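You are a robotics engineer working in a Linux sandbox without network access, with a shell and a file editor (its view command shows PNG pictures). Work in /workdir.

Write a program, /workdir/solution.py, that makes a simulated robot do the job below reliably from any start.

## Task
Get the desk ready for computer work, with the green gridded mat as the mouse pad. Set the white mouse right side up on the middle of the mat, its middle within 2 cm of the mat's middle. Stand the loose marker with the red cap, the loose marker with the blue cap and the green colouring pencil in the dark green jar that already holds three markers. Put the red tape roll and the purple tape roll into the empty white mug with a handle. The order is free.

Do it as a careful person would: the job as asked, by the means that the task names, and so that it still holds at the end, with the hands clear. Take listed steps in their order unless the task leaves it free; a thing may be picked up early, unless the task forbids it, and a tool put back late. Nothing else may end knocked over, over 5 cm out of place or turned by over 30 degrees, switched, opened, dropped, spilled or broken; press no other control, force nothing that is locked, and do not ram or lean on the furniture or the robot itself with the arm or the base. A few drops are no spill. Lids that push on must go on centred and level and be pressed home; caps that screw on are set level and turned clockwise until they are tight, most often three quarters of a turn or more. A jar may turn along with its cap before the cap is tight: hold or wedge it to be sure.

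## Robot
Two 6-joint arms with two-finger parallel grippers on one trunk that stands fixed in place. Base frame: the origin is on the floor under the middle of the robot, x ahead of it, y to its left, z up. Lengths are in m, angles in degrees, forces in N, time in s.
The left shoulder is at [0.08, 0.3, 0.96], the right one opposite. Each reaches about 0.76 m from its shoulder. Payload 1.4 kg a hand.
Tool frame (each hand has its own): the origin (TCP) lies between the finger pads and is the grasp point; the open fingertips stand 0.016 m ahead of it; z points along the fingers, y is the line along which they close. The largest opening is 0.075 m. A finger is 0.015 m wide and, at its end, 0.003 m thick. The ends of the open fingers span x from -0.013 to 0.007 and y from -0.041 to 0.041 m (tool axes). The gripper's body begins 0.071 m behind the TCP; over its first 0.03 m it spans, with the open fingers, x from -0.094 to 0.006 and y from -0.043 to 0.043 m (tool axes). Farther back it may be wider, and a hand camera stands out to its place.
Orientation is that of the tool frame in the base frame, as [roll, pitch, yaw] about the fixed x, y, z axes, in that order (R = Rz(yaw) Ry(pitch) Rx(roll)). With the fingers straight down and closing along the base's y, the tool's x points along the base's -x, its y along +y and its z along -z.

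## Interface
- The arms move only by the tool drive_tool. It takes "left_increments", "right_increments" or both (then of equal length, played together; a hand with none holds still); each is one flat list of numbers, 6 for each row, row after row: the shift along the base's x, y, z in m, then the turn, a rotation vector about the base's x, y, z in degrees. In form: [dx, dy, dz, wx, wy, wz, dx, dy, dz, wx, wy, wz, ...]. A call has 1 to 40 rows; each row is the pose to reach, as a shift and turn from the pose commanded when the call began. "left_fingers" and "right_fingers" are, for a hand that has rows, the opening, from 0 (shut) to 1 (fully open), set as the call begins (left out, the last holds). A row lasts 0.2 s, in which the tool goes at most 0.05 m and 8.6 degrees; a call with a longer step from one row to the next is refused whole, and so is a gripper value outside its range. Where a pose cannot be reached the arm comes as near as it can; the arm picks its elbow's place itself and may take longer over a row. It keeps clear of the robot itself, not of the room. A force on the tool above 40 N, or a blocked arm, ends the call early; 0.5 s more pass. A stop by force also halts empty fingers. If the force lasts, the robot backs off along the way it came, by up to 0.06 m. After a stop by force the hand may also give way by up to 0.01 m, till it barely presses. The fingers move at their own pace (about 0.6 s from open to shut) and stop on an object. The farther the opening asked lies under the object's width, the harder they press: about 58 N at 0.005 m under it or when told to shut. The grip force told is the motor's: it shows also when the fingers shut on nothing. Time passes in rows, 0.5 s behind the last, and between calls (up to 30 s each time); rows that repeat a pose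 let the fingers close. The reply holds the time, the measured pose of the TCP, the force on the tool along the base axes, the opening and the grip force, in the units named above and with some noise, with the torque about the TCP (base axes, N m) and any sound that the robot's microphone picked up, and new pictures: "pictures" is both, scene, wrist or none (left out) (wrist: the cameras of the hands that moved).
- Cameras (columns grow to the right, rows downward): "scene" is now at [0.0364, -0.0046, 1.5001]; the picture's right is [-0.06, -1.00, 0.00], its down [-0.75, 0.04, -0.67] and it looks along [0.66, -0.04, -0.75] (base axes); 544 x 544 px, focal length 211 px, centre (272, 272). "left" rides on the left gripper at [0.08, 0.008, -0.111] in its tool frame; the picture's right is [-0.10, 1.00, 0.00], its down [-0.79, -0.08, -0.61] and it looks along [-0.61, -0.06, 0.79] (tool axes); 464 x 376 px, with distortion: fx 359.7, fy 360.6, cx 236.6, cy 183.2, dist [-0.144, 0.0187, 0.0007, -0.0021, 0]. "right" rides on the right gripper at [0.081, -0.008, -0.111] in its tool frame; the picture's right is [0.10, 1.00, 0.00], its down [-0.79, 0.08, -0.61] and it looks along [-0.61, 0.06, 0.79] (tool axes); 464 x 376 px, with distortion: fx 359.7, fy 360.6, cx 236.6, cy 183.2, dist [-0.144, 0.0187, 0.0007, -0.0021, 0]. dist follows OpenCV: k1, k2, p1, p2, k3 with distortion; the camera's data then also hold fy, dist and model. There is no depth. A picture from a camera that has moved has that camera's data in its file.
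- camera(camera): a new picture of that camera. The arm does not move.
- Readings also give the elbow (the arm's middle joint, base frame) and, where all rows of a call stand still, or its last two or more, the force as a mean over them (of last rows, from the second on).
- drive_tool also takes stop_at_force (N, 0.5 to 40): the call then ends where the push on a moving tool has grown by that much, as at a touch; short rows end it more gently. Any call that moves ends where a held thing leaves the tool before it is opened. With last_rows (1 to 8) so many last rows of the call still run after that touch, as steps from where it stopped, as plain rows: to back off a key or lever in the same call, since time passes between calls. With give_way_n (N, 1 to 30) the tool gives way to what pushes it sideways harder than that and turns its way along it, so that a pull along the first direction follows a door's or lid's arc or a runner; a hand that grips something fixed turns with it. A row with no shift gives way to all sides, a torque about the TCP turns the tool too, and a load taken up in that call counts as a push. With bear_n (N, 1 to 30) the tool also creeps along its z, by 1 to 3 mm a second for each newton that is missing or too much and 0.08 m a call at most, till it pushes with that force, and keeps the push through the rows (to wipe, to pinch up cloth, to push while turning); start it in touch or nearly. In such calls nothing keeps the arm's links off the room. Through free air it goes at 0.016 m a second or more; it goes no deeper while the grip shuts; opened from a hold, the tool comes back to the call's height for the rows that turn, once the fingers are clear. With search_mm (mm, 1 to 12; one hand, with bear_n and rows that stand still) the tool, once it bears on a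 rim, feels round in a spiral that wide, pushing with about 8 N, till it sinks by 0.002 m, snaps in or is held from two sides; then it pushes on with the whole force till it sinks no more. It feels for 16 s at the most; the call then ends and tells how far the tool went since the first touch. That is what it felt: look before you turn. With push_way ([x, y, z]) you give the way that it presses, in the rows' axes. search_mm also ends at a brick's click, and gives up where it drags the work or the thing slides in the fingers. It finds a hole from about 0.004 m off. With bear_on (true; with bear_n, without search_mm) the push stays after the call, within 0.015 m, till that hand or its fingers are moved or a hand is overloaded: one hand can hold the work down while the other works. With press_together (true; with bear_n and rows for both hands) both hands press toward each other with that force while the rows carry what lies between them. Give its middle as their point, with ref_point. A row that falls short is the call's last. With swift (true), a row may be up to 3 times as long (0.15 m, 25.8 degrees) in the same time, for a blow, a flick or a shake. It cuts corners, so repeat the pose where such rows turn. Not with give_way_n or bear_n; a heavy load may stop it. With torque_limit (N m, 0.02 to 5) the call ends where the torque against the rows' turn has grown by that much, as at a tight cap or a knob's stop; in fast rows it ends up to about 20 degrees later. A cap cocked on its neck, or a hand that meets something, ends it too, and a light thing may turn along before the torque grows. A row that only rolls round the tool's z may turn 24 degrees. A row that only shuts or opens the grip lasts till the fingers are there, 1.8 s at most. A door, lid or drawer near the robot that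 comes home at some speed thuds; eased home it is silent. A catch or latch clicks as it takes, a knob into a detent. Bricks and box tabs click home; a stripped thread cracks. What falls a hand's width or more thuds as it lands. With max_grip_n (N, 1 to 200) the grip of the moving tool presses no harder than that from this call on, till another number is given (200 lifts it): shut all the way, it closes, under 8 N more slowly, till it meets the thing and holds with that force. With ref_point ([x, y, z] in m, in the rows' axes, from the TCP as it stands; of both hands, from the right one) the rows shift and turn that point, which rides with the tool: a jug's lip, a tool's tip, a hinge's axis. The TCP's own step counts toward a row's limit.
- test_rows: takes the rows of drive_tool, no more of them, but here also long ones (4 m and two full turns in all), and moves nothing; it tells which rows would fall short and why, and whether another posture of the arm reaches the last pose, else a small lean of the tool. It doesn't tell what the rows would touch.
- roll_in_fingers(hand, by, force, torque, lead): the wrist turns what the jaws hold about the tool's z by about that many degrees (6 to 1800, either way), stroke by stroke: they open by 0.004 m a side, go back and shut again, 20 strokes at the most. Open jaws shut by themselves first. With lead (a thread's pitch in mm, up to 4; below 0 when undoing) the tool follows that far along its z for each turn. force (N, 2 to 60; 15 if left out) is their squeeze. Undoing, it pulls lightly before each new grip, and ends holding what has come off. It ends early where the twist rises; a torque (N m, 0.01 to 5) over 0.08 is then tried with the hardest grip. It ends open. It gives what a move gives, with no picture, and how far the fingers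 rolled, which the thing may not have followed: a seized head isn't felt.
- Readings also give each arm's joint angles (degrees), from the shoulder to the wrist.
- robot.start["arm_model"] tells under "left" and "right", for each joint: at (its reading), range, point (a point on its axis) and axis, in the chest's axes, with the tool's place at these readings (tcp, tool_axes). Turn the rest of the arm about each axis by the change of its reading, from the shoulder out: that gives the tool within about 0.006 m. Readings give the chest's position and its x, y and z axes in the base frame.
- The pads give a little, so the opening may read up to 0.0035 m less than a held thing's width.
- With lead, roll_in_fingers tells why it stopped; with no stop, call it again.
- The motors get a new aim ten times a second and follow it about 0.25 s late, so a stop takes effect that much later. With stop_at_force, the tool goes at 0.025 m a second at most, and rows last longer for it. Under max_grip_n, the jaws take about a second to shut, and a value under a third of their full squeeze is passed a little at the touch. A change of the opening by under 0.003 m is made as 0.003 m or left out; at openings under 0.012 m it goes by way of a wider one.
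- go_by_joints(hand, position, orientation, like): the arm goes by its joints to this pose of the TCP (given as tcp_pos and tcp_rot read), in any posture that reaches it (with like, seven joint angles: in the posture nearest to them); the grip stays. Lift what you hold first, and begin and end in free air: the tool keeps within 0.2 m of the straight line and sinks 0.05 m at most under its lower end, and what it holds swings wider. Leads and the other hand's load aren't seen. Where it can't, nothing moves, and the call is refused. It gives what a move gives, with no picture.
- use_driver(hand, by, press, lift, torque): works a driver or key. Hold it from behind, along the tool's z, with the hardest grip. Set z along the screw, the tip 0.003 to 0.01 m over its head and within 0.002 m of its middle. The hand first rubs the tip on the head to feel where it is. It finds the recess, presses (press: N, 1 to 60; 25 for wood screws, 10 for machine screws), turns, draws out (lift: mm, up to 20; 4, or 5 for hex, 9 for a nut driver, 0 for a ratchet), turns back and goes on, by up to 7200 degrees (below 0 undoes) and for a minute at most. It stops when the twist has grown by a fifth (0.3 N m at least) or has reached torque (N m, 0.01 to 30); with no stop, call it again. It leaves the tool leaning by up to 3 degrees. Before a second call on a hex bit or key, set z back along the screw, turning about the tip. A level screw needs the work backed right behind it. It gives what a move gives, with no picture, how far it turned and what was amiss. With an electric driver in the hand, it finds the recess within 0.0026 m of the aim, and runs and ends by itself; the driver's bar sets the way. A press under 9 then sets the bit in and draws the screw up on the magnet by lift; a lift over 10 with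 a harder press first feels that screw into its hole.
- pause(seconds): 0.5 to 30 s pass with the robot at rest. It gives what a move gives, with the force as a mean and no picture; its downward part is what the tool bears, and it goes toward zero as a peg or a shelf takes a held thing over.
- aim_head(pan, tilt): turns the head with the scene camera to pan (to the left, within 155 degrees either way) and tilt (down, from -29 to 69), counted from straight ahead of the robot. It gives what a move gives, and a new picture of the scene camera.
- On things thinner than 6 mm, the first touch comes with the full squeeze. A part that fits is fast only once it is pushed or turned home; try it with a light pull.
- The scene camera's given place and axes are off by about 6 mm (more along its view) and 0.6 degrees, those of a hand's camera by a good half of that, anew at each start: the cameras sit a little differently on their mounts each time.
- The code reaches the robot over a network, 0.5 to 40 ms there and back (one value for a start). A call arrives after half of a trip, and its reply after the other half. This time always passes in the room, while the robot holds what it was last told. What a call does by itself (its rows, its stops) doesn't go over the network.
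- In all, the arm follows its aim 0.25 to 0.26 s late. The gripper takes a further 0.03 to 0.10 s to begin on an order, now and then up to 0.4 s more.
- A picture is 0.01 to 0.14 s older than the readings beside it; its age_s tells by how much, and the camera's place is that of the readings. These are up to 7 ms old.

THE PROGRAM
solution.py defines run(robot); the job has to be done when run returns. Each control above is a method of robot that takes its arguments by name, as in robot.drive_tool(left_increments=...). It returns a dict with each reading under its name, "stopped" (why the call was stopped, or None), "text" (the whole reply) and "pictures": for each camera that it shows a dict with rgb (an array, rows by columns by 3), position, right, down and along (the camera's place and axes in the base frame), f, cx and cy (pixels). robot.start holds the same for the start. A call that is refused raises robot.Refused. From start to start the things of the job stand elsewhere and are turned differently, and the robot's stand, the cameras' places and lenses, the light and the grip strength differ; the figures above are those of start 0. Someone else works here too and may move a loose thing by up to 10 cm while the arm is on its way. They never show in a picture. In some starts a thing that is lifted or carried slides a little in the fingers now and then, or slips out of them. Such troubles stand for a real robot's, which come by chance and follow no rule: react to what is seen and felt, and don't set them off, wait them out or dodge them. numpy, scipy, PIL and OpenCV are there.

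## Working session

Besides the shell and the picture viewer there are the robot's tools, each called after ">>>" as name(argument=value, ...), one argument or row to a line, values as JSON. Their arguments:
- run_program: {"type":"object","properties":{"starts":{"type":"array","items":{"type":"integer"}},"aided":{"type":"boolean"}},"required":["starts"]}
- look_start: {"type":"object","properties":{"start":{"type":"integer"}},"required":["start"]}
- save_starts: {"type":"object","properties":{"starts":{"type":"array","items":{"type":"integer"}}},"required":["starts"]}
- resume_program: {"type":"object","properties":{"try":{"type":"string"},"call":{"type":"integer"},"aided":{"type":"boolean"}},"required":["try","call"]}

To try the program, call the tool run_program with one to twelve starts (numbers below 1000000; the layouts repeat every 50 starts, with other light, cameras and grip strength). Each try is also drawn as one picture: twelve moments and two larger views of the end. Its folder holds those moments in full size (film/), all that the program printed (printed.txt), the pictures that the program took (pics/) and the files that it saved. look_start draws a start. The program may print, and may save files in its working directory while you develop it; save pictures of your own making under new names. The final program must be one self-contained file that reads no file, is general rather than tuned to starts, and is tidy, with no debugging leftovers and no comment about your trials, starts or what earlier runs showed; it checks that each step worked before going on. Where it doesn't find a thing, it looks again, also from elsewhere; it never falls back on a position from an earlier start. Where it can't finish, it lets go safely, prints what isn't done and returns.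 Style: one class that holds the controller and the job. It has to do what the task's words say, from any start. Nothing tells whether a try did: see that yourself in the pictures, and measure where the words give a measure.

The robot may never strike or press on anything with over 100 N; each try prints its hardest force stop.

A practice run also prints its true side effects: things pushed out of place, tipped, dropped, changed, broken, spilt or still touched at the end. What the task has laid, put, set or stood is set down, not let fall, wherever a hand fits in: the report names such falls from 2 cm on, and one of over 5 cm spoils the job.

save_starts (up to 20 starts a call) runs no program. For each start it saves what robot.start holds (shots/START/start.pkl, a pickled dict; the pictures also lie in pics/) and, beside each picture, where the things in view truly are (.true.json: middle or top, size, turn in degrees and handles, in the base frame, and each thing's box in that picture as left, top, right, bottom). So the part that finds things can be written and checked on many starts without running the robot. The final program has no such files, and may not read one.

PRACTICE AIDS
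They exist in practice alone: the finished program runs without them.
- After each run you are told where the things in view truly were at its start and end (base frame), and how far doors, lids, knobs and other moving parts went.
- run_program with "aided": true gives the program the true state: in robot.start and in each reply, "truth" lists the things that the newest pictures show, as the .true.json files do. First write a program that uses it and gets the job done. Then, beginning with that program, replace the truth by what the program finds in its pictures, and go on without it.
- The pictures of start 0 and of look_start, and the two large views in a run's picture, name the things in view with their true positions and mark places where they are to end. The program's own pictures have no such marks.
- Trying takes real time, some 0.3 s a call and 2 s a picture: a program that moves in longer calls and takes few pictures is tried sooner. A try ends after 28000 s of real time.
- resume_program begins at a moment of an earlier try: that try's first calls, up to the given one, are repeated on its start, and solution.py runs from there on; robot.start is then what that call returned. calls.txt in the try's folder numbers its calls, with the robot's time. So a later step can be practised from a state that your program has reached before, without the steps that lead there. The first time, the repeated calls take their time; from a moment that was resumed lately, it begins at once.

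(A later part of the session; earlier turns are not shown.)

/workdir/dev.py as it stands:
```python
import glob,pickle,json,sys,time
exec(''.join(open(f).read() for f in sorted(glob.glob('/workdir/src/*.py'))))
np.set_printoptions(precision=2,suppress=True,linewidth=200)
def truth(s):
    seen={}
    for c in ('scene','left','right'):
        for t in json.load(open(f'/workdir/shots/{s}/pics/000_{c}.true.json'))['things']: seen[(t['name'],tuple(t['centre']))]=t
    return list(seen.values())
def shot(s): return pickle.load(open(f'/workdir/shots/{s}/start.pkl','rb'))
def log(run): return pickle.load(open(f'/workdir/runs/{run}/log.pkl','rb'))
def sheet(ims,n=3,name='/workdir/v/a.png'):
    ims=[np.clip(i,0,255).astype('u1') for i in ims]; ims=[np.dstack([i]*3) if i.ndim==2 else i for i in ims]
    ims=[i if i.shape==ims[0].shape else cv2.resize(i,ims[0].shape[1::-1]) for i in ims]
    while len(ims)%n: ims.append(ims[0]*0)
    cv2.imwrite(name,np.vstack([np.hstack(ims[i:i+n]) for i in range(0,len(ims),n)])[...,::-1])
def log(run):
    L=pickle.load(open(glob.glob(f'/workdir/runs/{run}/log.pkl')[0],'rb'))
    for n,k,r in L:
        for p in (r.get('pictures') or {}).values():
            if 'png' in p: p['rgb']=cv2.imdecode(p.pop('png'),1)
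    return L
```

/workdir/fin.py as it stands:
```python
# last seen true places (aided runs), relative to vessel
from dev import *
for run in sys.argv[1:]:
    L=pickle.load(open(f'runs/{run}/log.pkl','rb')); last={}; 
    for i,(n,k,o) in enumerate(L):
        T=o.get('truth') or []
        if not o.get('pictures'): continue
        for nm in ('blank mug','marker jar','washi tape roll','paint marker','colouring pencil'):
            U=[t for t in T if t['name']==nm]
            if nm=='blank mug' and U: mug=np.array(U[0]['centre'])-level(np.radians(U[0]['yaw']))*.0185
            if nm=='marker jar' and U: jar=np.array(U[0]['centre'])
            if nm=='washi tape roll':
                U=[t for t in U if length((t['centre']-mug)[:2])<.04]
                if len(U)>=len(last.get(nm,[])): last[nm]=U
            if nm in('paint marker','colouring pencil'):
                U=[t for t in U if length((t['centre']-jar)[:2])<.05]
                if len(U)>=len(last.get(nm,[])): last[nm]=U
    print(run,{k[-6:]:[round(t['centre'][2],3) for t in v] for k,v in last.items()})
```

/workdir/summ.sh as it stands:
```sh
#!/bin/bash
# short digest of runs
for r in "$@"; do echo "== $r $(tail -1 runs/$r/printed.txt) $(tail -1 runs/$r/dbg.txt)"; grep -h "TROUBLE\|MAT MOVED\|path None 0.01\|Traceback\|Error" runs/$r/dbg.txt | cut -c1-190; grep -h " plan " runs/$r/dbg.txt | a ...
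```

>>> run_program(
  starts=[77,50,78,79,80,81,83,84,85],
  aided=true,
)

```text
start 77: the program ran to its end; ended at 439 s after 247 calls; force stops 0; side effects: none; picture: runs/015_start77/film.png
truly, at the start (base frame, m): wireless mouse middle [0.392, 0.22, 0.766], turned -85.0 degrees; craft mat middle [0.48, 0.04, 0.751], turned 90.0 degrees; paint marker middle [0.349, -0.134, 0.756], turned 97.0 degrees; marker jar middle [0.661, 0.077, 0.8], turned 38.0 degrees; paint marker middle [0.43, -0.18, 0.756], turned 90.0 degrees; colouring pencil middle [0.48, -0.179, 0.753], turned 90.0 degrees; washi tape roll middle [0.42, -0.05, 0.759], turned 90.0 degrees; blank mug middle [0.56, -0.131, 0.797], turned 90.0 degrees; washi tape roll middle [0.55, 0.267, 0.757], turned 18.0 degrees; printer copy key middle [0.345, -0.355, 0.868], slid to -0.0 (shut 0.0, open 0.002); printer test page key middle [0.385, -0.355, 0.868], slid to -0.0 (shut 0.0, open 0.002); printer ink door middle [0.32, -0.36, 0.795], turned to 0.0 degrees (shut 0.0, open 70.0); keyboard enter key middle [0.437, 0.34, 0.763], slid to -0.0 (shut 0.0, open 0.002); keyboard delete key middle [0.484, 0.335, 0.763], slid to -0.0 (shut 0.0, open 0.002); keyboard p key middle [0.46, 0.386, 0.763], slid to -0.0 (shut 0.0, open 0.002); keyboard l key middle [0.437, 0.405, 0.763], slid to -0.0 (shut 0.0, open 0.002)
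truly, at the end (base frame, m): wireless mouse middle [0.484, 0.039, 0.768], turned -89.0 degrees; craft mat middle [0.48, 0.04, 0.751], turned 90.0 degrees; paint marker middle [0.673, 0.087, 0.821], turned -148.0 degrees; marker jar middle [0.661, 0.077, 0.8], turned 38.0 degrees; paint marker middle [0.651, 0.094, 0.821], turned 53.0 degrees; colouring pencil middle [0.644, 0.066, 0.833], turned 133.0 degrees; blank mug middle [0.561, -0.132, 0.797], turned 90.0 degrees; washi tape roll middle [0.561, -0.146, 0.778], turned -90.0 degrees; printer copy key middle [0.345, -0.355, 0.868], slid to -0.0 (shut 0.0, open 0.002); printer test page key middle [0.385, -0.355, 0.868], slid to -0.0 (shut 0.0, open 0.002); printer lid middle [0.431, -0.558, 0.875], turned to -0.0 degrees (shut 0.0, open 85.0); printer ink door middle [0.32, -0.36, 0.795], turned to 0.0 degrees (shut 0.0, open 70.0); printer middle [0.472, -0.525, 0.835], turned -90.0 degrees; keyboard space key middle [0.39, 0.505, 0.763], slid to -0.0 (shut 0.0, open 0.002); keyboard v key middle [0.413, 0.529, 0.763], slid to -0.0 (shut 0.0, open 0.002); keyboard b key middle [0.413, 0.503, 0.763], slid to -0.0 (shut 0.0, open 0.002)
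truly, parts that move: printer copy key slides from 0 (shut) to 2 (open) mm: -0 at the start, -0 to -0 on the way, -0 at the end; printer test page key slides from 0 (shut) to 2 (open) mm: -0 at the start, -0 to -0 on the way, -0 at the end; printer ink door turns from 0 (shut) to 70 (open) degrees: 0 at the start, 0 to 0 on the way, 0 at the end; keyboard enter key slides from 0 (shut) to 2 (open) mm: -0 at the start, -0 to -0 on the way, -0 at the end; keyboard delete key slides from 0 (shut) to 2 (open) mm: -0 at the start, -0 to -0 on the way, -0 at the end; keyboard p key slides from 0 (shut) to 2 (open) mm: -0 at the start, -0 to -0 on the way, -0 at the end; keyboard l key slides from 0 (shut) to 2 (open) mm: -0 at the start, -0 to -0 on the way, -0 at the end; printer lid turns from 0 (shut) to 85 (open) degrees: -0 at the start, -0 to -0 on the way, -0 at the end
The desk is ready.

start 50: the program ran to its end; ended at 474 s after 260 calls; force stops 0; side effects: none; picture: runs/015_start50/film.png
truly, at the start (base frame, m): wireless mouse middle [0.415, 0.281, 0.766], turned -85.0 degrees; craft mat middle [0.48, 0.09, 0.751], turned 90.0 degrees; paint marker middle [0.38, -0.13, 0.756], turned 90.0 degrees; marker jar middle [0.646, 0.125, 0.8], turned 67.0 degrees; paint marker middle [0.43, -0.13, 0.756], turned 90.0 degrees; colouring pencil middle [0.469, -0.155, 0.753], turned -84.0 degrees; washi tape roll middle [0.42, 0.0, 0.759], turned 90.0 degrees; blank mug middle [0.56, -0.081, 0.797], turned 90.0 degrees; washi tape roll middle [0.686, 0.299, 0.757], turned 29.0 degrees; printer test page key middle [0.385, -0.305, 0.868], slid to -0.0 (shut 0.0, open 0.002); printer copy key middle [0.345, -0.305, 0.868], slid to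 -0.0 (shut 0.0, open 0.002); printer ink door middle [0.32, -0.31, 0.795], turned to 0.0 degrees (shut 0.0, open 70.0); keyboard enter key middle [0.437, 0.39, 0.763], slid to -0.0 (shut 0.0, open 0.002); keyboard delete key middle [0.484, 0.385, 0.763], slid to -0.0 (shut 0.0, open 0.002); keyboard p key middle [0.46, 0.436, 0.763], slid to -0.0 (shut 0.0, open 0.002); keyboard l key middle [0.437, 0.455, 0.763], slid to -0.0 (shut 0.0, open 0.002)
truly, at the end (base frame, m): wireless mouse middle [0.482, 0.09, 0.768], turned -89.0 degrees; craft mat middle [0.48, 0.09, 0.751], turned 90.0 degrees; marker jar middle [0.646, 0.125, 0.8], turned 67.0 degrees; paint marker middle [0.647, 0.128, 0.823], turned 34.0 degrees; colouring pencil middle [0.641, 0.124, 0.831], turned -144.0 degrees; blank mug middle [0.561, -0.081, 0.797], turned 90.0 degrees; printer lid middle [0.431, -0.508, 0.875], turned to -0.0 degrees (shut 0.0, open 85.0); printer copy key middle [0.345, -0.305, 0.868], slid to -0.0 (shut 0.0, open 0.002); printer test page key middle [0.385, -0.305, 0.868], slid to -0.0 (shut 0.0, open 0.002); printer middle [0.472, -0.475, 0.835], turned -90.0 degrees; printer ink door middle [0.32, -0.31, 0.795], turned to 0.0 degrees (shut 0.0, open 70.0); keyboard space key middle [0.39, 0.555, 0.763], slid to -0.0 (shut 0.0, open 0.002); keyboard v key middle [0.413, 0.579, 0.763], slid to -0.0 (shut 0.0, open 0.002); keyboard c key middle [0.413, 0.606, 0.763], slid to -0.0 (shut 0.0, open 0.002); keyboard b key middle [0.413, 0.553, 0.763], slid to -0.0 (shut 0.0, open 0.002); keyboard x key middle [0.413, 0.632, 0.763], slid to -0.0 (shut 0.0, open 0.002)
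truly, parts that move: printer test page key slides from 0 (shut) to 2 (open) mm: -0 at the start, -0 to -0 on the way, -0 at the end; printer copy key slides from 0 (shut) to 2 (open) mm: -0 at the start, -0 to -0 on the way, -0 at the end; printer ink door turns from 0 (shut) to 70 (open) degrees: 0 at the start, 0 to 0 on the way, 0 at the end; keyboard enter key slides from 0 (shut) to 2 (open) mm: -0 at the start, -0 to -0 on the way, -0 at the end; keyboard delete key slides from 0 (shut) to 2 (open) mm: -0 at the start, -0 to -0 on the way, -0 at the end; keyboard p key slides from 0 (shut) to 2 (open) mm: -0 at the start, -0 to -0 on the way, -0 at the end; keyboard l key slides from 0 (shut) to 2 (open) mm: -0 at the start, -0 to -0 on the way, -0 at the end; printer lid turns from 0 (shut) to 85 (open) degrees: -0 at the start, -0 to -0 on the way, -0 at the end
Trouble: the red tape roll is not where it was seen.
The desk is ready.

start 78: the program ran to its end; ended at 439 s after 243 calls; force stops 0; side effects: none; picture: runs/015_start78/film.png
truly, at the start (base frame, m): wireless mouse middle [0.464, 0.166, 0.766], turned -85.0 degrees; craft mat middle [0.48, -0.01, 0.751], turned 90.0 degrees; paint marker middle [0.38, -0.23, 0.756], turned 90.0 degrees; marker jar middle [0.665, 0.027, 0.8], turned -154.0 degrees; paint marker middle [0.437, -0.216, 0.756], turned -84.0 degrees; colouring pencil middle [0.48, -0.229, 0.753], turned 90.0 degrees; washi tape roll middle [0.42, -0.1, 0.759], turned 90.0 degrees; blank mug middle [0.56, -0.181, 0.797], turned 90.0 degrees; washi tape roll middle [0.694, 0.117, 0.757], turned 6.0 degrees; printer test page key middle [0.385, -0.405, 0.868], slid to -0.0 (shut 0.0, open 0.002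); printer copy key middle [0.345, -0.405, 0.868], slid to -0.0 (shut 0.0, open 0.002); keyboard enter key middle [0.437, 0.29, 0.763], slid to -0.0 (shut 0.0, open 0.002); keyboard l key middle [0.437, 0.355, 0.763], slid to -0.0 (shut 0.0, open 0.002); keyboard p key middle [0.46, 0.336, 0.763], slid to -0.0 (shut 0.0, open 0.002); keyboard o key middle [0.46, 0.363, 0.763], slid to -0.0 (shut 0.0, open 0.002); keyboard delete key middle [0.484, 0.285, 0.763], slid to -0.0 (shut 0.0, open 0.002)
truly, at the end (base frame, m): wireless mouse middle [0.475, -0.008, 0.768], turned -88.0 degrees; craft mat middle [0.48, -0.01, 0.751], turned 90.0 degrees; paint marker middle [0.682, 0.035, 0.823], turned 43.0 degrees; marker jar middle [0.665, 0.027, 0.8], turned -154.0 degrees; paint marker middle [0.676, 0.023, 0.823], turned -152.0 degrees; colouring pencil middle [0.647, 0.012, 0.833], turned 170.0 degrees; blank mug middle [0.56, -0.182, 0.797], turned 90.0 degrees; printer copy key middle [0.345, -0.405, 0.868], slid to -0.0 (shut 0.0, open 0.002); printer test page key middle [0.385, -0.405, 0.868], slid to -0.0 (shut 0.0, open 0.002); printer lid middle [0.431, -0.608, 0.875], turned to -0.0 degrees (shut 0.0, open 85.0); printer ink door middle [0.32, -0.41, 0.795], turned to 0.0 degrees (shut 0.0, open 70.0); keyboard space key middle [0.39, 0.455, 0.763], slid to -0.0 (shut 0.0, open 0.002); keyboard b key middle [0.413, 0.453, 0.763], slid to -0.0 (shut 0.0, open 0.002); keyboard v key middle [0.413, 0.479, 0.763], slid to -0.0 (shut 0.0, open 0.002); keyboard n key middle [0.413, 0.426, 0.763], slid to -0.0 (shut 0.0, open 0.002); printer middle [0.472, -0.575, 0.835], turned -90.0 degrees
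truly, parts that move: printer test page key slides from 0 (shut) to 2 (open) mm: -0 at the start, -0 to -0 on the way, -0 at the end; printer copy key slides from 0 (shut) to 2 (open) mm: -0 at the start, -0 to -0 on the way, -0 at the end; keyboard enter key slides from 0 (shut) to 2 (open) mm: -0 at the start, -0 to -0 on the way, -0 at the end; keyboard l key slides from 0 (shut) to 2 (open) mm: -0 at the start, -0 to -0 on the way, -0 at the end; keyboard p key slides from 0 (shut) to 2 (open) mm: -0 at the start, -0 to -0 on the way, -0 at the end; keyboard o key slides from 0 (shut) to 2 (open) mm: -0 at the start, -0 to -0 on the way, -0 at the end; keyboard delete key slides from 0 (shut) to 2 (open) mm: -0 at the start, -0 to -0 on the way, -0 at the end; printer ink door turns from 0 (shut) to 70 (open) degrees: 0 at the start, 0 to 0 on the way, 0 at the end
The desk is ready.

start 79: the program ran to its end; ended at 495 s after 280 calls; force stops 0; side effects: none; picture: runs/015_start79/film.png
truly, at the start (base frame, m): wireless mouse middle [0.499, 0.272, 0.766], turned -85.0 degrees; craft mat middle [0.53, 0.09, 0.751], turned 90.0 degrees; paint marker middle [0.43, -0.13, 0.756], turned 90.0 degrees; marker jar middle [0.685, 0.191, 0.8], turned 5.0 degrees; paint marker middle [0.48, -0.13, 0.756], turned 90.0 degrees; colouring pencil middle [0.53, -0.129, 0.753], turned 90.0 degrees; washi tape roll middle [0.47, 0.0, 0.759], turned 90.0 degrees; blank mug middle [0.61, -0.081, 0.797], turned 90.0 degrees; washi tape roll middle [0.601, 0.3, 0.757], turned 54.0 degrees; printer copy key middle [0.395, -0.305, 0.868], slid to -0.0 (shut 0.0, open 0.002); printer ink door middle [0.37, -0.31, 0.795], turned to 0.0 degrees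 (shut 0.0, open 70.0); printer test page key middle [0.435, -0.305, 0.868], slid to -0.0 (shut 0.0, open 0.002); keyboard enter key middle [0.487, 0.39, 0.763], slid to -0.0 (shut 0.0, open 0.002); keyboard delete key middle [0.534, 0.385, 0.763], slid to -0.0 (shut 0.0, open 0.002); keyboard p key middle [0.51, 0.436, 0.763], slid to -0.0 (shut 0.0, open 0.002); keyboard l key middle [0.487, 0.455, 0.763], slid to -0.0 (shut 0.0, open 0.002)
truly, at the end (base frame, m): wireless mouse middle [0.525, 0.091, 0.768], turned -91.0 degrees; craft mat middle [0.53, 0.09, 0.751], turned 90.0 degrees; marker jar middle [0.685, 0.191, 0.8], turned 5.0 degrees; colouring pencil middle [0.668, 0.183, 0.833], turned -145.0 degrees; blank mug middle [0.613, -0.081, 0.797], turned 90.0 degrees; washi tape roll middle [0.62, -0.101, 0.778], turned 108.0 degrees; printer copy key middle [0.395, -0.305, 0.868], slid to -0.0 (shut 0.0, open 0.002); printer lid middle [0.481, -0.508, 0.875], turned to -0.0 degrees (shut 0.0, open 85.0); printer test page key middle [0.435, -0.305, 0.868], slid to -0.0 (shut 0.0, open 0.002); printer ink door middle [0.37, -0.31, 0.795], turned to 0.0 degrees (shut 0.0, open 70.0); printer middle [0.522, -0.475, 0.835], turned -90.0 degrees; keyboard space key middle [0.44, 0.555, 0.763], slid to -0.0 (shut 0.0, open 0.002); keyboard v key middle [0.463, 0.579, 0.763], slid to -0.0 (shut 0.0, open 0.002); keyboard b key middle [0.463, 0.553, 0.763], slid to -0.0 (shut 0.0, open 0.002); keyboard c key middle [0.463, 0.606, 0.763], slid to -0.0 (shut 0.0, open 0.002); keyboard n key middle [0.463, 0.526, 0.763], slid to -0.0 (shut 0.0, open 0.002)
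truly, parts that move: printer copy key slides from 0 (shut) to 2 (open) mm: -0 at the start, -0 to -0 on the way, -0 at the end; printer ink door turns from 0 (shut) to 70 (open) degrees: 0 at the start, 0 to 0 on the way, 0 at the end; printer test page key slides from 0 (shut) to 2 (open) mm: -0 at the start, -0 to -0 on the way, -0 at the end; keyboard enter key slides from 0 (shut) to 2 (open) mm: -0 at the start, -0 to -0 on the way, -0 at the end; keyboard delete key slides from 0 (shut) to 2 (open) mm: -0 at the start, -0 to -0 on the way, -0 at the end; keyboard p key slides from 0 (shut) to 2 (open) mm: -0 at the start, -0 to -0 on the way, -0 at the end; keyboard l key slides from 0 (shut) to 2 (open) mm: -0 at the start, -0 to -0 on the way, -0 at the end; printer lid turns from 0 (shut) to 85 (open) degrees: -0 at the start, -0 to -0 on the way, -0 at the end
The desk is ready.

start 80: the program ran to its end; ended at 464 s after 267 calls; force stops 0; side effects: none; picture: runs/015_start80/film.png
truly, at the start (base frame, m): wireless mouse middle [0.379, 0.192, 0.766], turned -85.0 degrees; craft mat middle [0.48, -0.01, 0.751], turned 90.0 degrees; paint marker middle [0.377, -0.269, 0.756], turned 76.0 degrees; marker jar middle [0.64, -0.001, 0.8], turned 87.0 degrees; paint marker middle [0.43, -0.23, 0.756], turned 90.0 degrees; colouring pencil middle [0.468, -0.233, 0.753], turned 82.0 degrees; washi tape roll middle [0.42, -0.1, 0.759], turned 90.0 degrees; blank mug middle [0.56, -0.181, 0.797], turned 90.0 degrees; washi tape roll middle [0.676, 0.108, 0.757], turned 23.0 degrees; printer test page key middle [0.385, -0.405, 0.868], slid to -0.0 (shut 0.0, open 0.002); printer copy key middle [0.345, -0.405, 0.868], slid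 to -0.0 (shut 0.0, open 0.002); keyboard enter key middle [0.437, 0.29, 0.763], slid to -0.0 (shut 0.0, open 0.002); keyboard l key middle [0.437, 0.355, 0.763], slid to -0.0 (shut 0.0, open 0.002); keyboard p key middle [0.46, 0.336, 0.763], slid to -0.0 (shut 0.0, open 0.002); keyboard o key middle [0.46, 0.363, 0.763], slid to -0.0 (shut 0.0, open 0.002); keyboard delete key middle [0.484, 0.285, 0.763], slid to -0.0 (shut 0.0, open 0.002)
truly, at the end (base frame, m): wireless mouse middle [0.478, -0.01, 0.768], turned -89.0 degrees; craft mat middle [0.48, -0.01, 0.751], turned 90.0 degrees; paint marker middle [0.658, 0.001, 0.824], turned 15.0 degrees; marker jar middle [0.64, -0.001, 0.8], turned 87.0 degrees; paint marker middle [0.645, 0.003, 0.824], turned 27.0 degrees; colouring pencil middle [0.624, -0.008, 0.833], turned -133.0 degrees; blank mug middle [0.559, -0.182, 0.797], turned 92.0 degrees; printer copy key middle [0.345, -0.405, 0.868], slid to -0.0 (shut 0.0, open 0.002); printer test page key middle [0.385, -0.405, 0.868], slid to -0.0 (shut 0.0, open 0.002); printer lid middle [0.431, -0.608, 0.875], turned to -0.0 degrees (shut 0.0, open 85.0); printer ink door middle [0.32, -0.41, 0.795], turned to 0.0 degrees (shut 0.0, open 70.0); keyboard space key middle [0.39, 0.455, 0.763], slid to -0.0 (shut 0.0, open 0.002); printer middle [0.472, -0.575, 0.835], turned -90.0 degrees; keyboard v key middle [0.413, 0.479, 0.763], slid to -0.0 (shut 0.0, open 0.002); keyboard b key middle [0.413, 0.453, 0.763], slid to -0.0 (shut 0.0, open 0.002); keyboard c key middle [0.413, 0.506, 0.763], slid to -0.0 (shut 0.0, open 0.002)
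truly, parts that move: printer test page key slides from 0 (shut) to 2 (open) mm: -0 at the start, -0 to -0 on the way, -0 at the end; printer copy key slides from 0 (shut) to 2 (open) mm: -0 at the start, -0 to -0 on the way, -0 at the end; keyboard enter key slides from 0 (shut) to 2 (open) mm: -0 at the start, -0 to -0 on the way, -0 at the end; keyboard l key slides from 0 (shut) to 2 (open) mm: -0 at the start, -0 to -0 on the way, -0 at the end; keyboard p key slides from 0 (shut) to 2 (open) mm: -0 at the start, -0 to -0 on the way, -0 at the end; keyboard o key slides from 0 (shut) to 2 (open) mm: -0 at the start, -0 to -0 on the way, -0 at the end; keyboard delete key slides from 0 (shut) to 2 (open) mm: -0 at the start, -0 to -0 on the way, -0 at the end; printer ink door turns from 0 (shut) to 70 (open) degrees: 0 at the start, 0 to 0 on the way, 0 at the end
The desk is ready.

start 81: the program ran to its end; ended at 481 s after 262 calls; force stops 0; side effects: none; picture: runs/015_start81/film.png
truly, at the start (base frame, m): wireless mouse middle [0.428, 0.285, 0.766], turned -85.0 degrees; craft mat middle [0.492, 0.116, 0.751], turned -1.0 degrees; paint marker middle [0.461, -0.117, 0.756], turned 88.0 degrees; marker jar middle [0.697, 0.144, 0.8], turned 110.0 degrees; paint marker middle [0.4, -0.081, 0.756], turned 91.0 degrees; colouring pencil middle [0.524, -0.159, 0.753], turned 105.0 degrees; washi tape roll middle [0.403, 0.178, 0.759], turned -1.0 degrees; blank mug middle [0.61, -0.081, 0.797], turned 90.0 degrees; washi tape roll middle [0.618, 0.298, 0.757], turned -61.0 degrees; printer copy key middle [0.395, -0.305, 0.868], slid to -0.0 (shut 0.0, open 0.002); printer ink door middle [0.37, -0.31, 0.795], turned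 to 0.0 degrees (shut 0.0, open 70.0); printer test page key middle [0.435, -0.305, 0.868], slid to -0.0 (shut 0.0, open 0.002); keyboard enter key middle [0.487, 0.39, 0.763], slid to -0.0 (shut 0.0, open 0.002); keyboard delete key middle [0.534, 0.385, 0.763], slid to -0.0 (shut 0.0, open 0.002); keyboard p key middle [0.51, 0.436, 0.763], slid to -0.0 (shut 0.0, open 0.002); keyboard l key middle [0.487, 0.455, 0.763], slid to -0.0 (shut 0.0, open 0.002)
truly, at the end (base frame, m): wireless mouse middle [0.49, 0.116, 0.768], turned -91.0 degrees; craft mat middle [0.492, 0.116, 0.751], turned -1.0 degrees; marker jar middle [0.697, 0.144, 0.8], turned 111.0 degrees; paint marker middle [0.688, 0.139, 0.824], turned -37.0 degrees; colouring pencil middle [0.68, 0.133, 0.833], turned -32.0 degrees; blank mug middle [0.61, -0.081, 0.797], turned 90.0 degrees; washi tape roll middle [0.622, -0.097, 0.778], turned -142.0 degrees; printer copy key middle [0.395, -0.305, 0.868], slid to -0.0 (shut 0.0, open 0.002); printer lid middle [0.481, -0.508, 0.875], turned to -0.0 degrees (shut 0.0, open 85.0); printer test page key middle [0.435, -0.305, 0.868], slid to -0.0 (shut 0.0, open 0.002); printer ink door middle [0.37, -0.31, 0.795], turned to 0.0 degrees (shut 0.0, open 70.0); printer middle [0.522, -0.475, 0.835], turned -90.0 degrees; keyboard space key middle [0.44, 0.555, 0.763], slid to -0.0 (shut 0.0, open 0.002); keyboard c key middle [0.463, 0.606, 0.763], slid to -0.0 (shut 0.0, open 0.002); keyboard x key middle [0.463, 0.632, 0.763], slid to -0.0 (shut 0.0, open 0.002); keyboard v key middle [0.463, 0.579, 0.763], slid to -0.0 (shut 0.0, open 0.002)
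truly, parts that move: printer copy key slides from 0 (shut) to 2 (open) mm: -0 at the start, -0 to -0 on the way, -0 at the end; printer ink door turns from 0 (shut) to 70 (open) degrees: 0 at the start, 0 to 0 on the way, 0 at the end; printer test page key slides from 0 (shut) to 2 (open) mm: -0 at the start, -0 to -0 on the way, -0 at the end; keyboard enter key slides from 0 (shut) to 2 (open) mm: -0 at the start, -0 to -0 on the way, -0 at the end; keyboard delete key slides from 0 (shut) to 2 (open) mm: -0 at the start, -0 to -0 on the way, -0 at the end; keyboard p key slides from 0 (shut) to 2 (open) mm: -0 at the start, -0 to -0 on the way, -0 at the end; keyboard l key slides from 0 (shut) to 2 (open) mm: -0 at the start, -0 to -0 on the way, -0 at the end; printer lid turns from 0 (shut) to 85 (open) degrees: -0 at the start, -0 to -0 on the way, -0 at the end
The desk is ready.

start 83: the program ran to its end; ended at 442 s after 248 calls; force stops 0; side effects: none; picture: runs/015_start83/film.png
truly, at the start (base frame, m): wireless mouse middle [0.375, 0.218, 0.766], turned -85.0 degrees; craft mat middle [0.48, 0.04, 0.751], turned 90.0 degrees; paint marker middle [0.37, -0.21, 0.756], turned 63.0 degrees; marker jar middle [0.642, 0.086, 0.8], turned 160.0 degrees; paint marker middle [0.432, -0.162, 0.756], turned -93.0 degrees; colouring pencil middle [0.48, -0.179, 0.753], turned 90.0 degrees; washi tape roll middle [0.42, -0.05, 0.759], turned 90.0 degrees; blank mug middle [0.56, -0.131, 0.797], turned 90.0 degrees; washi tape roll middle [0.635, 0.225, 0.757], turned 104.0 degrees; printer copy key middle [0.345, -0.355, 0.868], slid to -0.0 (shut 0.0, open 0.002); printer test page key middle [0.385, -0.355, 0.868], slid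 to -0.0 (shut 0.0, open 0.002); printer ink door middle [0.32, -0.36, 0.795], turned to 0.0 degrees (shut 0.0, open 70.0); keyboard enter key middle [0.437, 0.34, 0.763], slid to -0.0 (shut 0.0, open 0.002); keyboard delete key middle [0.484, 0.335, 0.763], slid to -0.0 (shut 0.0, open 0.002); keyboard p key middle [0.46, 0.386, 0.763], slid to -0.0 (shut 0.0, open 0.002); keyboard l key middle [0.437, 0.405, 0.763], slid to -0.0 (shut 0.0, open 0.002)
truly, at the end (base frame, m): wireless mouse middle [0.48, 0.042, 0.768], turned -88.0 degrees; craft mat middle [0.48, 0.04, 0.751], turned 90.0 degrees; paint marker middle [0.644, 0.106, 0.823], turned 94.0 degrees; marker jar middle [0.642, 0.086, 0.8], turned 160.0 degrees; paint marker middle [0.643, 0.087, 0.824], turned -129.0 degrees; colouring pencil middle [0.622, 0.067, 0.833], turned -147.0 degrees; blank mug middle [0.56, -0.132, 0.797], turned 90.0 degrees; washi tape roll middle [0.56, -0.147, 0.778], turned -172.0 degrees; printer copy key middle [0.345, -0.355, 0.868], slid to -0.0 (shut 0.0, open 0.002); printer test page key middle [0.385, -0.355, 0.868], slid to -0.0 (shut 0.0, open 0.002); printer lid middle [0.431, -0.558, 0.875], turned to -0.0 degrees (shut 0.0, open 85.0); printer ink door middle [0.32, -0.36, 0.795], turned to 0.0 degrees (shut 0.0, open 70.0); printer middle [0.472, -0.525, 0.835], turned -90.0 degrees; keyboard space key middle [0.39, 0.505, 0.763], slid to -0.0 (shut 0.0, open 0.002); keyboard v key middle [0.413, 0.529, 0.763], slid to -0.0 (shut 0.0, open 0.002); keyboard b key middle [0.413, 0.503, 0.763], slid to -0.0 (shut 0.0, open 0.002)
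truly, parts that move: printer copy key slides from 0 (shut) to 2 (open) mm: -0 at the start, -0 to -0 on the way, -0 at the end; printer test page key slides from 0 (shut) to 2 (open) mm: -0 at the start, -0 to -0 on the way, -0 at the end; printer ink door turns from 0 (shut) to 70 (open) degrees: 0 at the start, 0 to 0 on the way, 0 at the end; keyboard enter key slides from 0 (shut) to 2 (open) mm: -0 at the start, -0 to -0 on the way, -0 at the end; keyboard delete key slides from 0 (shut) to 2 (open) mm: -0 at the start, -0 to -0 on the way, -0 at the end; keyboard p key slides from 0 (shut) to 2 (open) mm: -0 at the start, -0 to -0 on the way, -0 at the end; keyboard l key slides from 0 (shut) to 2 (open) mm: -0 at the start, -0 to -0 on the way, -0 at the end; printer lid turns from 0 (shut) to 85 (open) degrees: -0 at the start, -0 to -0 on the way, -0 at the end
The desk is ready.

start 84: the program ran to its end; ended at 470 s after 260 calls; force stops 0; side effects: none; picture: runs/015_start84/film.png
truly, at the start (base frame, m): wireless mouse middle [0.424, 0.186, 0.766], turned -85.0 degrees; craft mat middle [0.53, -0.01, 0.751], turned 90.0 degrees; paint marker middle [0.402, -0.247, 0.756], turned 101.0 degrees; marker jar middle [0.678, 0.044, 0.8], turned 163.0 degrees; paint marker middle [0.498, -0.266, 0.756], turned 88.0 degrees; colouring pencil middle [0.53, -0.229, 0.753], turned 90.0 degrees; washi tape roll middle [0.47, -0.1, 0.759], turned 90.0 degrees; blank mug middle [0.61, -0.181, 0.797], turned 90.0 degrees; washi tape roll middle [0.6, 0.179, 0.757], turned -14.0 degrees; printer copy key middle [0.395, -0.405, 0.868], slid to -0.0 (shut 0.0, open 0.002); printer test page key middle [0.435, -0.405, 0.868], slid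 to -0.0 (shut 0.0, open 0.002); printer ink door middle [0.37, -0.41, 0.795], turned to 0.0 degrees (shut 0.0, open 70.0); keyboard enter key middle [0.487, 0.29, 0.763], slid to -0.0 (shut 0.0, open 0.002); keyboard l key middle [0.487, 0.355, 0.763], slid to -0.0 (shut 0.0, open 0.002); keyboard p key middle [0.51, 0.336, 0.763], slid to -0.0 (shut 0.0, open 0.002); keyboard m key middle [0.463, 0.4, 0.763], slid to -0.0 (shut 0.0, open 0.002)
truly, at the end (base frame, m): wireless mouse middle [0.532, -0.01, 0.768], turned -92.0 degrees; craft mat middle [0.53, -0.01, 0.751], turned 90.0 degrees; marker jar middle [0.678, 0.044, 0.8], turned 163.0 degrees; paint marker middle [0.686, 0.046, 0.823], turned 29.0 degrees; colouring pencil middle [0.662, 0.033, 0.833], turned 68.0 degrees; blank mug middle [0.61, -0.181, 0.797], turned 92.0 degrees; printer copy key middle [0.395, -0.405, 0.868], slid to -0.0 (shut 0.0, open 0.002); printer test page key middle [0.435, -0.405, 0.868], slid to -0.0 (shut 0.0, open 0.002); printer ink door middle [0.37, -0.41, 0.795], turned to 0.0 degrees (shut 0.0, open 70.0); printer lid middle [0.481, -0.608, 0.875], turned to -0.0 degrees (shut 0.0, open 85.0); keyboard space key middle [0.44, 0.455, 0.763], slid to -0.0 (shut 0.0, open 0.002); keyboard b key middle [0.463, 0.453, 0.763], slid to -0.0 (shut 0.0, open 0.002); keyboard v key middle [0.463, 0.479, 0.763], slid to -0.0 (shut 0.0, open 0.002); keyboard n key middle [0.463, 0.426, 0.763], slid to -0.0 (shut 0.0, open 0.002); keyboard c key middle [0.463, 0.506, 0.763], slid to -0.0 (shut 0.0, open 0.002); keyboard m key middle [0.463, 0.4, 0.763], slid to -0.0 (shut 0.0, open 0.002)
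truly, parts that move: printer copy key slides from 0 (shut) to 2 (open) mm: -0 at the start, -0 to -0 on the way, -0 at the end; printer test page key slides from 0 (shut) to 2 (open) mm: -0 at the start, -0 to -0 on the way, -0 at the end; printer ink door turns from 0 (shut) to 70 (open) degrees: 0 at the start, 0 to 0 on the way, 0 at the end; keyboard enter key slides from 0 (shut) to 2 (open) mm: -0 at the start, -0 to -0 on the way, -0 at the end; keyboard l key slides from 0 (shut) to 2 (open) mm: -0 at the start, -0 to -0 on the way, -0 at the end; keyboard p key slides from 0 (shut) to 2 (open) mm: -0 at the start, -0 to -0 on the way, -0 at the end; keyboard m key slides from 0 (shut) to 2 (open) mm: -0 at the start, -0 to -0 on the way, -0 at the end; keyboard k key slides from 0 (shut) to 2 (open) mm: -0 at the start, -0 to -0 on the way, -0 at the end
Trouble: the purple tape roll is not where it was seen.
The desk is ready.

start 85: the program ran to its end; ended at 444 s after 257 calls; force stops 0; side effects: none; picture: runs/015_start85/film.png
truly, at the start (base frame, m): wireless mouse middle [0.374, 0.224, 0.766], turned -85.0 degrees; craft mat middle [0.48, 0.04, 0.751], turned 90.0 degrees; paint marker middle [0.378, -0.196, 0.756], turned -88.0 degrees; marker jar middle [0.644, 0.058, 0.8], turned 137.0 degrees; paint marker middle [0.43, -0.18, 0.756], turned 90.0 degrees; colouring pencil middle [0.48, -0.179, 0.753], turned 90.0 degrees; washi tape roll middle [0.42, -0.05, 0.759], turned 90.0 degrees; blank mug middle [0.56, -0.131, 0.797], turned 90.0 degrees; washi tape roll middle [0.485, 0.211, 0.757], turned -119.0 degrees; printer copy key middle [0.345, -0.355, 0.868], slid to -0.0 (shut 0.0, open 0.002); printer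 test page key middle [0.385, -0.355, 0.868], slid to -0.0 (shut 0.0, open 0.002); printer ink door middle [0.32, -0.36, 0.795], turned to 0.0 degrees (shut 0.0, open 70.0); keyboard enter key middle [0.437, 0.34, 0.763], slid to -0.0 (shut 0.0, open 0.002); keyboard delete key middle [0.484, 0.335, 0.763], slid to -0.0 (shut 0.0, open 0.002); keyboard p key middle [0.46, 0.386, 0.763], slid to -0.0 (shut 0.0, open 0.002); keyboard l key middle [0.437, 0.405, 0.763], slid to -0.0 (shut 0.0, open 0.002)
truly, at the end (base frame, m): wireless mouse middle [0.481, 0.041, 0.768], turned -91.0 degrees; craft mat middle [0.48, 0.04, 0.751], turned 90.0 degrees; marker jar middle [0.644, 0.058, 0.8], turned 138.0 degrees; paint marker middle [0.628, 0.059, 0.824], turned -145.0 degrees; colouring pencil middle [0.629, 0.046, 0.833], turned 43.0 degrees; blank mug middle [0.561, -0.132, 0.797], turned 90.0 degrees; printer copy key middle [0.345, -0.355, 0.868], slid to -0.0 (shut 0.0, open 0.002); printer test page key middle [0.385, -0.355, 0.868], slid to -0.0 (shut 0.0, open 0.002); printer lid middle [0.431, -0.558, 0.875], turned to -0.0 degrees (shut 0.0, open 85.0); printer ink door middle [0.32, -0.36, 0.795], turned to 0.0 degrees (shut 0.0, open 70.0); printer middle [0.472, -0.525, 0.835], turned -90.0 degrees; keyboard space key middle [0.39, 0.505, 0.763], slid to -0.0 (shut 0.0, open 0.002); keyboard b key middle [0.413, 0.503, 0.763], slid to -0.0 (shut 0.0, open 0.002); keyboard v key middle [0.413, 0.529, 0.763], slid to -0.0 (shut 0.0, open 0.002); keyboard n key middle [0.413, 0.476, 0.763], slid to -0.0 (shut 0.0, open 0.002); keyboard c key middle [0.413, 0.556, 0.763], slid to -0.0 (shut 0.0, open 0.002)
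truly, parts that move: printer copy key slides from 0 (shut) to 2 (open) mm: -0 at the start, -0 to -0 on the way, -0 at the end; printer test page key slides from 0 (shut) to 2 (open) mm: -0 at the start, -0 to -0 on the way, -0 at the end; printer ink door turns from 0 (shut) to 70 (open) degrees: 0 at the start, 0 to 0 on the way, 0 at the end; keyboard enter key slides from 0 (shut) to 2 (open) mm: -0 at the start, -0 to -0 on the way, -0 at the end; keyboard delete key slides from 0 (shut) to 2 (open) mm: -0 at the start, -0 to -0 on the way, -0 at the end; keyboard p key slides from 0 (shut) to 2 (open) mm: -0 at the start, -0 to -0 on the way, -0 at the end; keyboard l key slides from 0 (shut) to 2 (open) mm: -0 at the start, -0 to -0 on the way, -0 at the end; printer lid turns from 0 (shut) to 85 (open) degrees: -0 at the start, -0 to -0 on the way, -0 at the end
The desk is ready.
```

```bash
cd /workdir && ./summ.sh 015_start{77,50,78,79,80,81,83,84,85} | cut -c1-140; python3 fin.py 015_start{77,50,78,79,80,81,83,84,85}; cp -r src src_v5
```

```text
== 015_start77 The desk is ready. [247] end t= 439.2
tap:r6.3 tap:l>r4.7 tap:r1.0 tap:r1.0 red:r0.0 blu:r0.0 gre:r0.0 whi:l0.0 
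5 -1 2 19 9 left
4.71 4.25 1.39 5.62 2.14 within
== 015_start50 The desk is ready. [260] end t= 474.5
[57] TROUBLE the red tape roll is not where it was seen ['put_away', 'reach_for', 'measure']
tap:r7.0 tap:r7.0 tap:l>r6.0 tap:r1.1 red:r0.0 blu:r0.7 gre:r0.0 whi:l0.0 
5 -2 4 4 1 left
3.55 1.40 5.93 5.68 1.85 within
== 015_start78 The desk is ready. [243] end t= 438.8
tap:r6.3 tap:l>r6.3 tap:r1.0 red:r0.0 blu:r0.0 gre:r0.0 whi:l0.0 
3 2 3 5 12 left
2.39 3.71 5.23 1.17 1.67 within
== 015_start79 The desk is ready. [280] end t= 495.0
tap:r10.9 tap:l>r5.7 tap:r2.7 red:r0.1 blu:r0.1 gre:r2.6 whi:l0.1 
5 2 11 1 61 9 left
0.97 4.72 5.77 4.34 2.88 within
== 015_start80 The desk is ready. [267] end t= 464.3
tap:r6.3 tap:l>r5.7 tap:r1.0 red:r0.9 blu:r0.0 gre:r0.0 whi:l0.9 
4 0 6 6 9 left
1.58 3.46 5.70 5.28 2.19 within
== 015_start81 The desk is ready. [262] end t= 480.6
tap:r12.1 tap:l>r5.7 tap:r2.7 red:r0.0 blu:r0.0 gre:r0.0 whi:l0.0 
1 1 5 3 11 left
3.85 4.98 6.07 1.19 2.21 within
== 015_start83 The desk is ready. [248] end t= 441.6
tap:r6.3 tap:l>r4.1 tap:r1.0 red:r1.3 blu:r0.0 gre:r0.0 whi:l0.0 
4 2 5 4 12 left
2.14 5.07 3.77 1.18 2.46 within
== 015_start84 The desk is ready. [260] end t= 470.3
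[109] TROUBLE the purple tape roll is not where it was seen ['put_away', 'reach_for', 'measure']
tap:r8.0 tap:l>r4.5 tap:r1.5 tap:r1.5 red:r0.0 blu:r0.9 gre:r0.0 whi:l0.4 
1 -1 0 4 11 left
1.08 3.48 4.22 3.38 1.36 within
== 015_start85 The desk is ready. [257] end t= 443.8
tap:r6.3 tap:r3.5 red:r0.0 blu:r0.0 gre:r0.0 whi:l0.0 
3 2 20 24 16 10 left
1.90 3.66 1.39 2.32 1.02 within
015_start77 {'e roll': [0.763, 0.778], 'marker': [0.821, 0.821, 0.82, 0.821, 0.823], 'pencil': [0.833]}
015_start50 {'e roll': [0.763, 0.778], 'marker': [0.823, 0.823, 0.824, 0.823, 0.824], 'pencil': [0.831]}
015_start78 {'e roll': [0.763, 0.778], 'marker': [0.823, 0.823, 0.824, 0.824, 0.824], 'pencil': [0.833]}
015_start79 {'e roll': [0.763, 0.778], 'marker': [0.824, 0.824, 0.824, 0.824, 0.824], 'pencil': [0.833]}
015_start80 {'e roll': [0.763, 0.778], 'marker': [0.824, 0.824, 0.824, 0.824, 0.824], 'pencil': [0.833]}
015_start81 {'e roll': [0.763, 0.778], 'marker': [0.824, 0.824, 0.824, 0.824, 0.824], 'pencil': [0.833]}
015_start83 {'e roll': [0.763, 0.778], 'marker': [0.823, 0.824, 0.824, 0.824, 0.824], 'pencil': [0.833]}
015_start84 {'e roll': [0.763, 0.778], 'marker': [0.823, 0.823, 0.824, 0.824, 0.823], 'pencil': [0.833]}
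015_start85 {'e roll': [0.763, 0.778], 'marker': [0.823, 0.824, 0.824, 0.824, 0.824], 'pencil': [0.833]}
```

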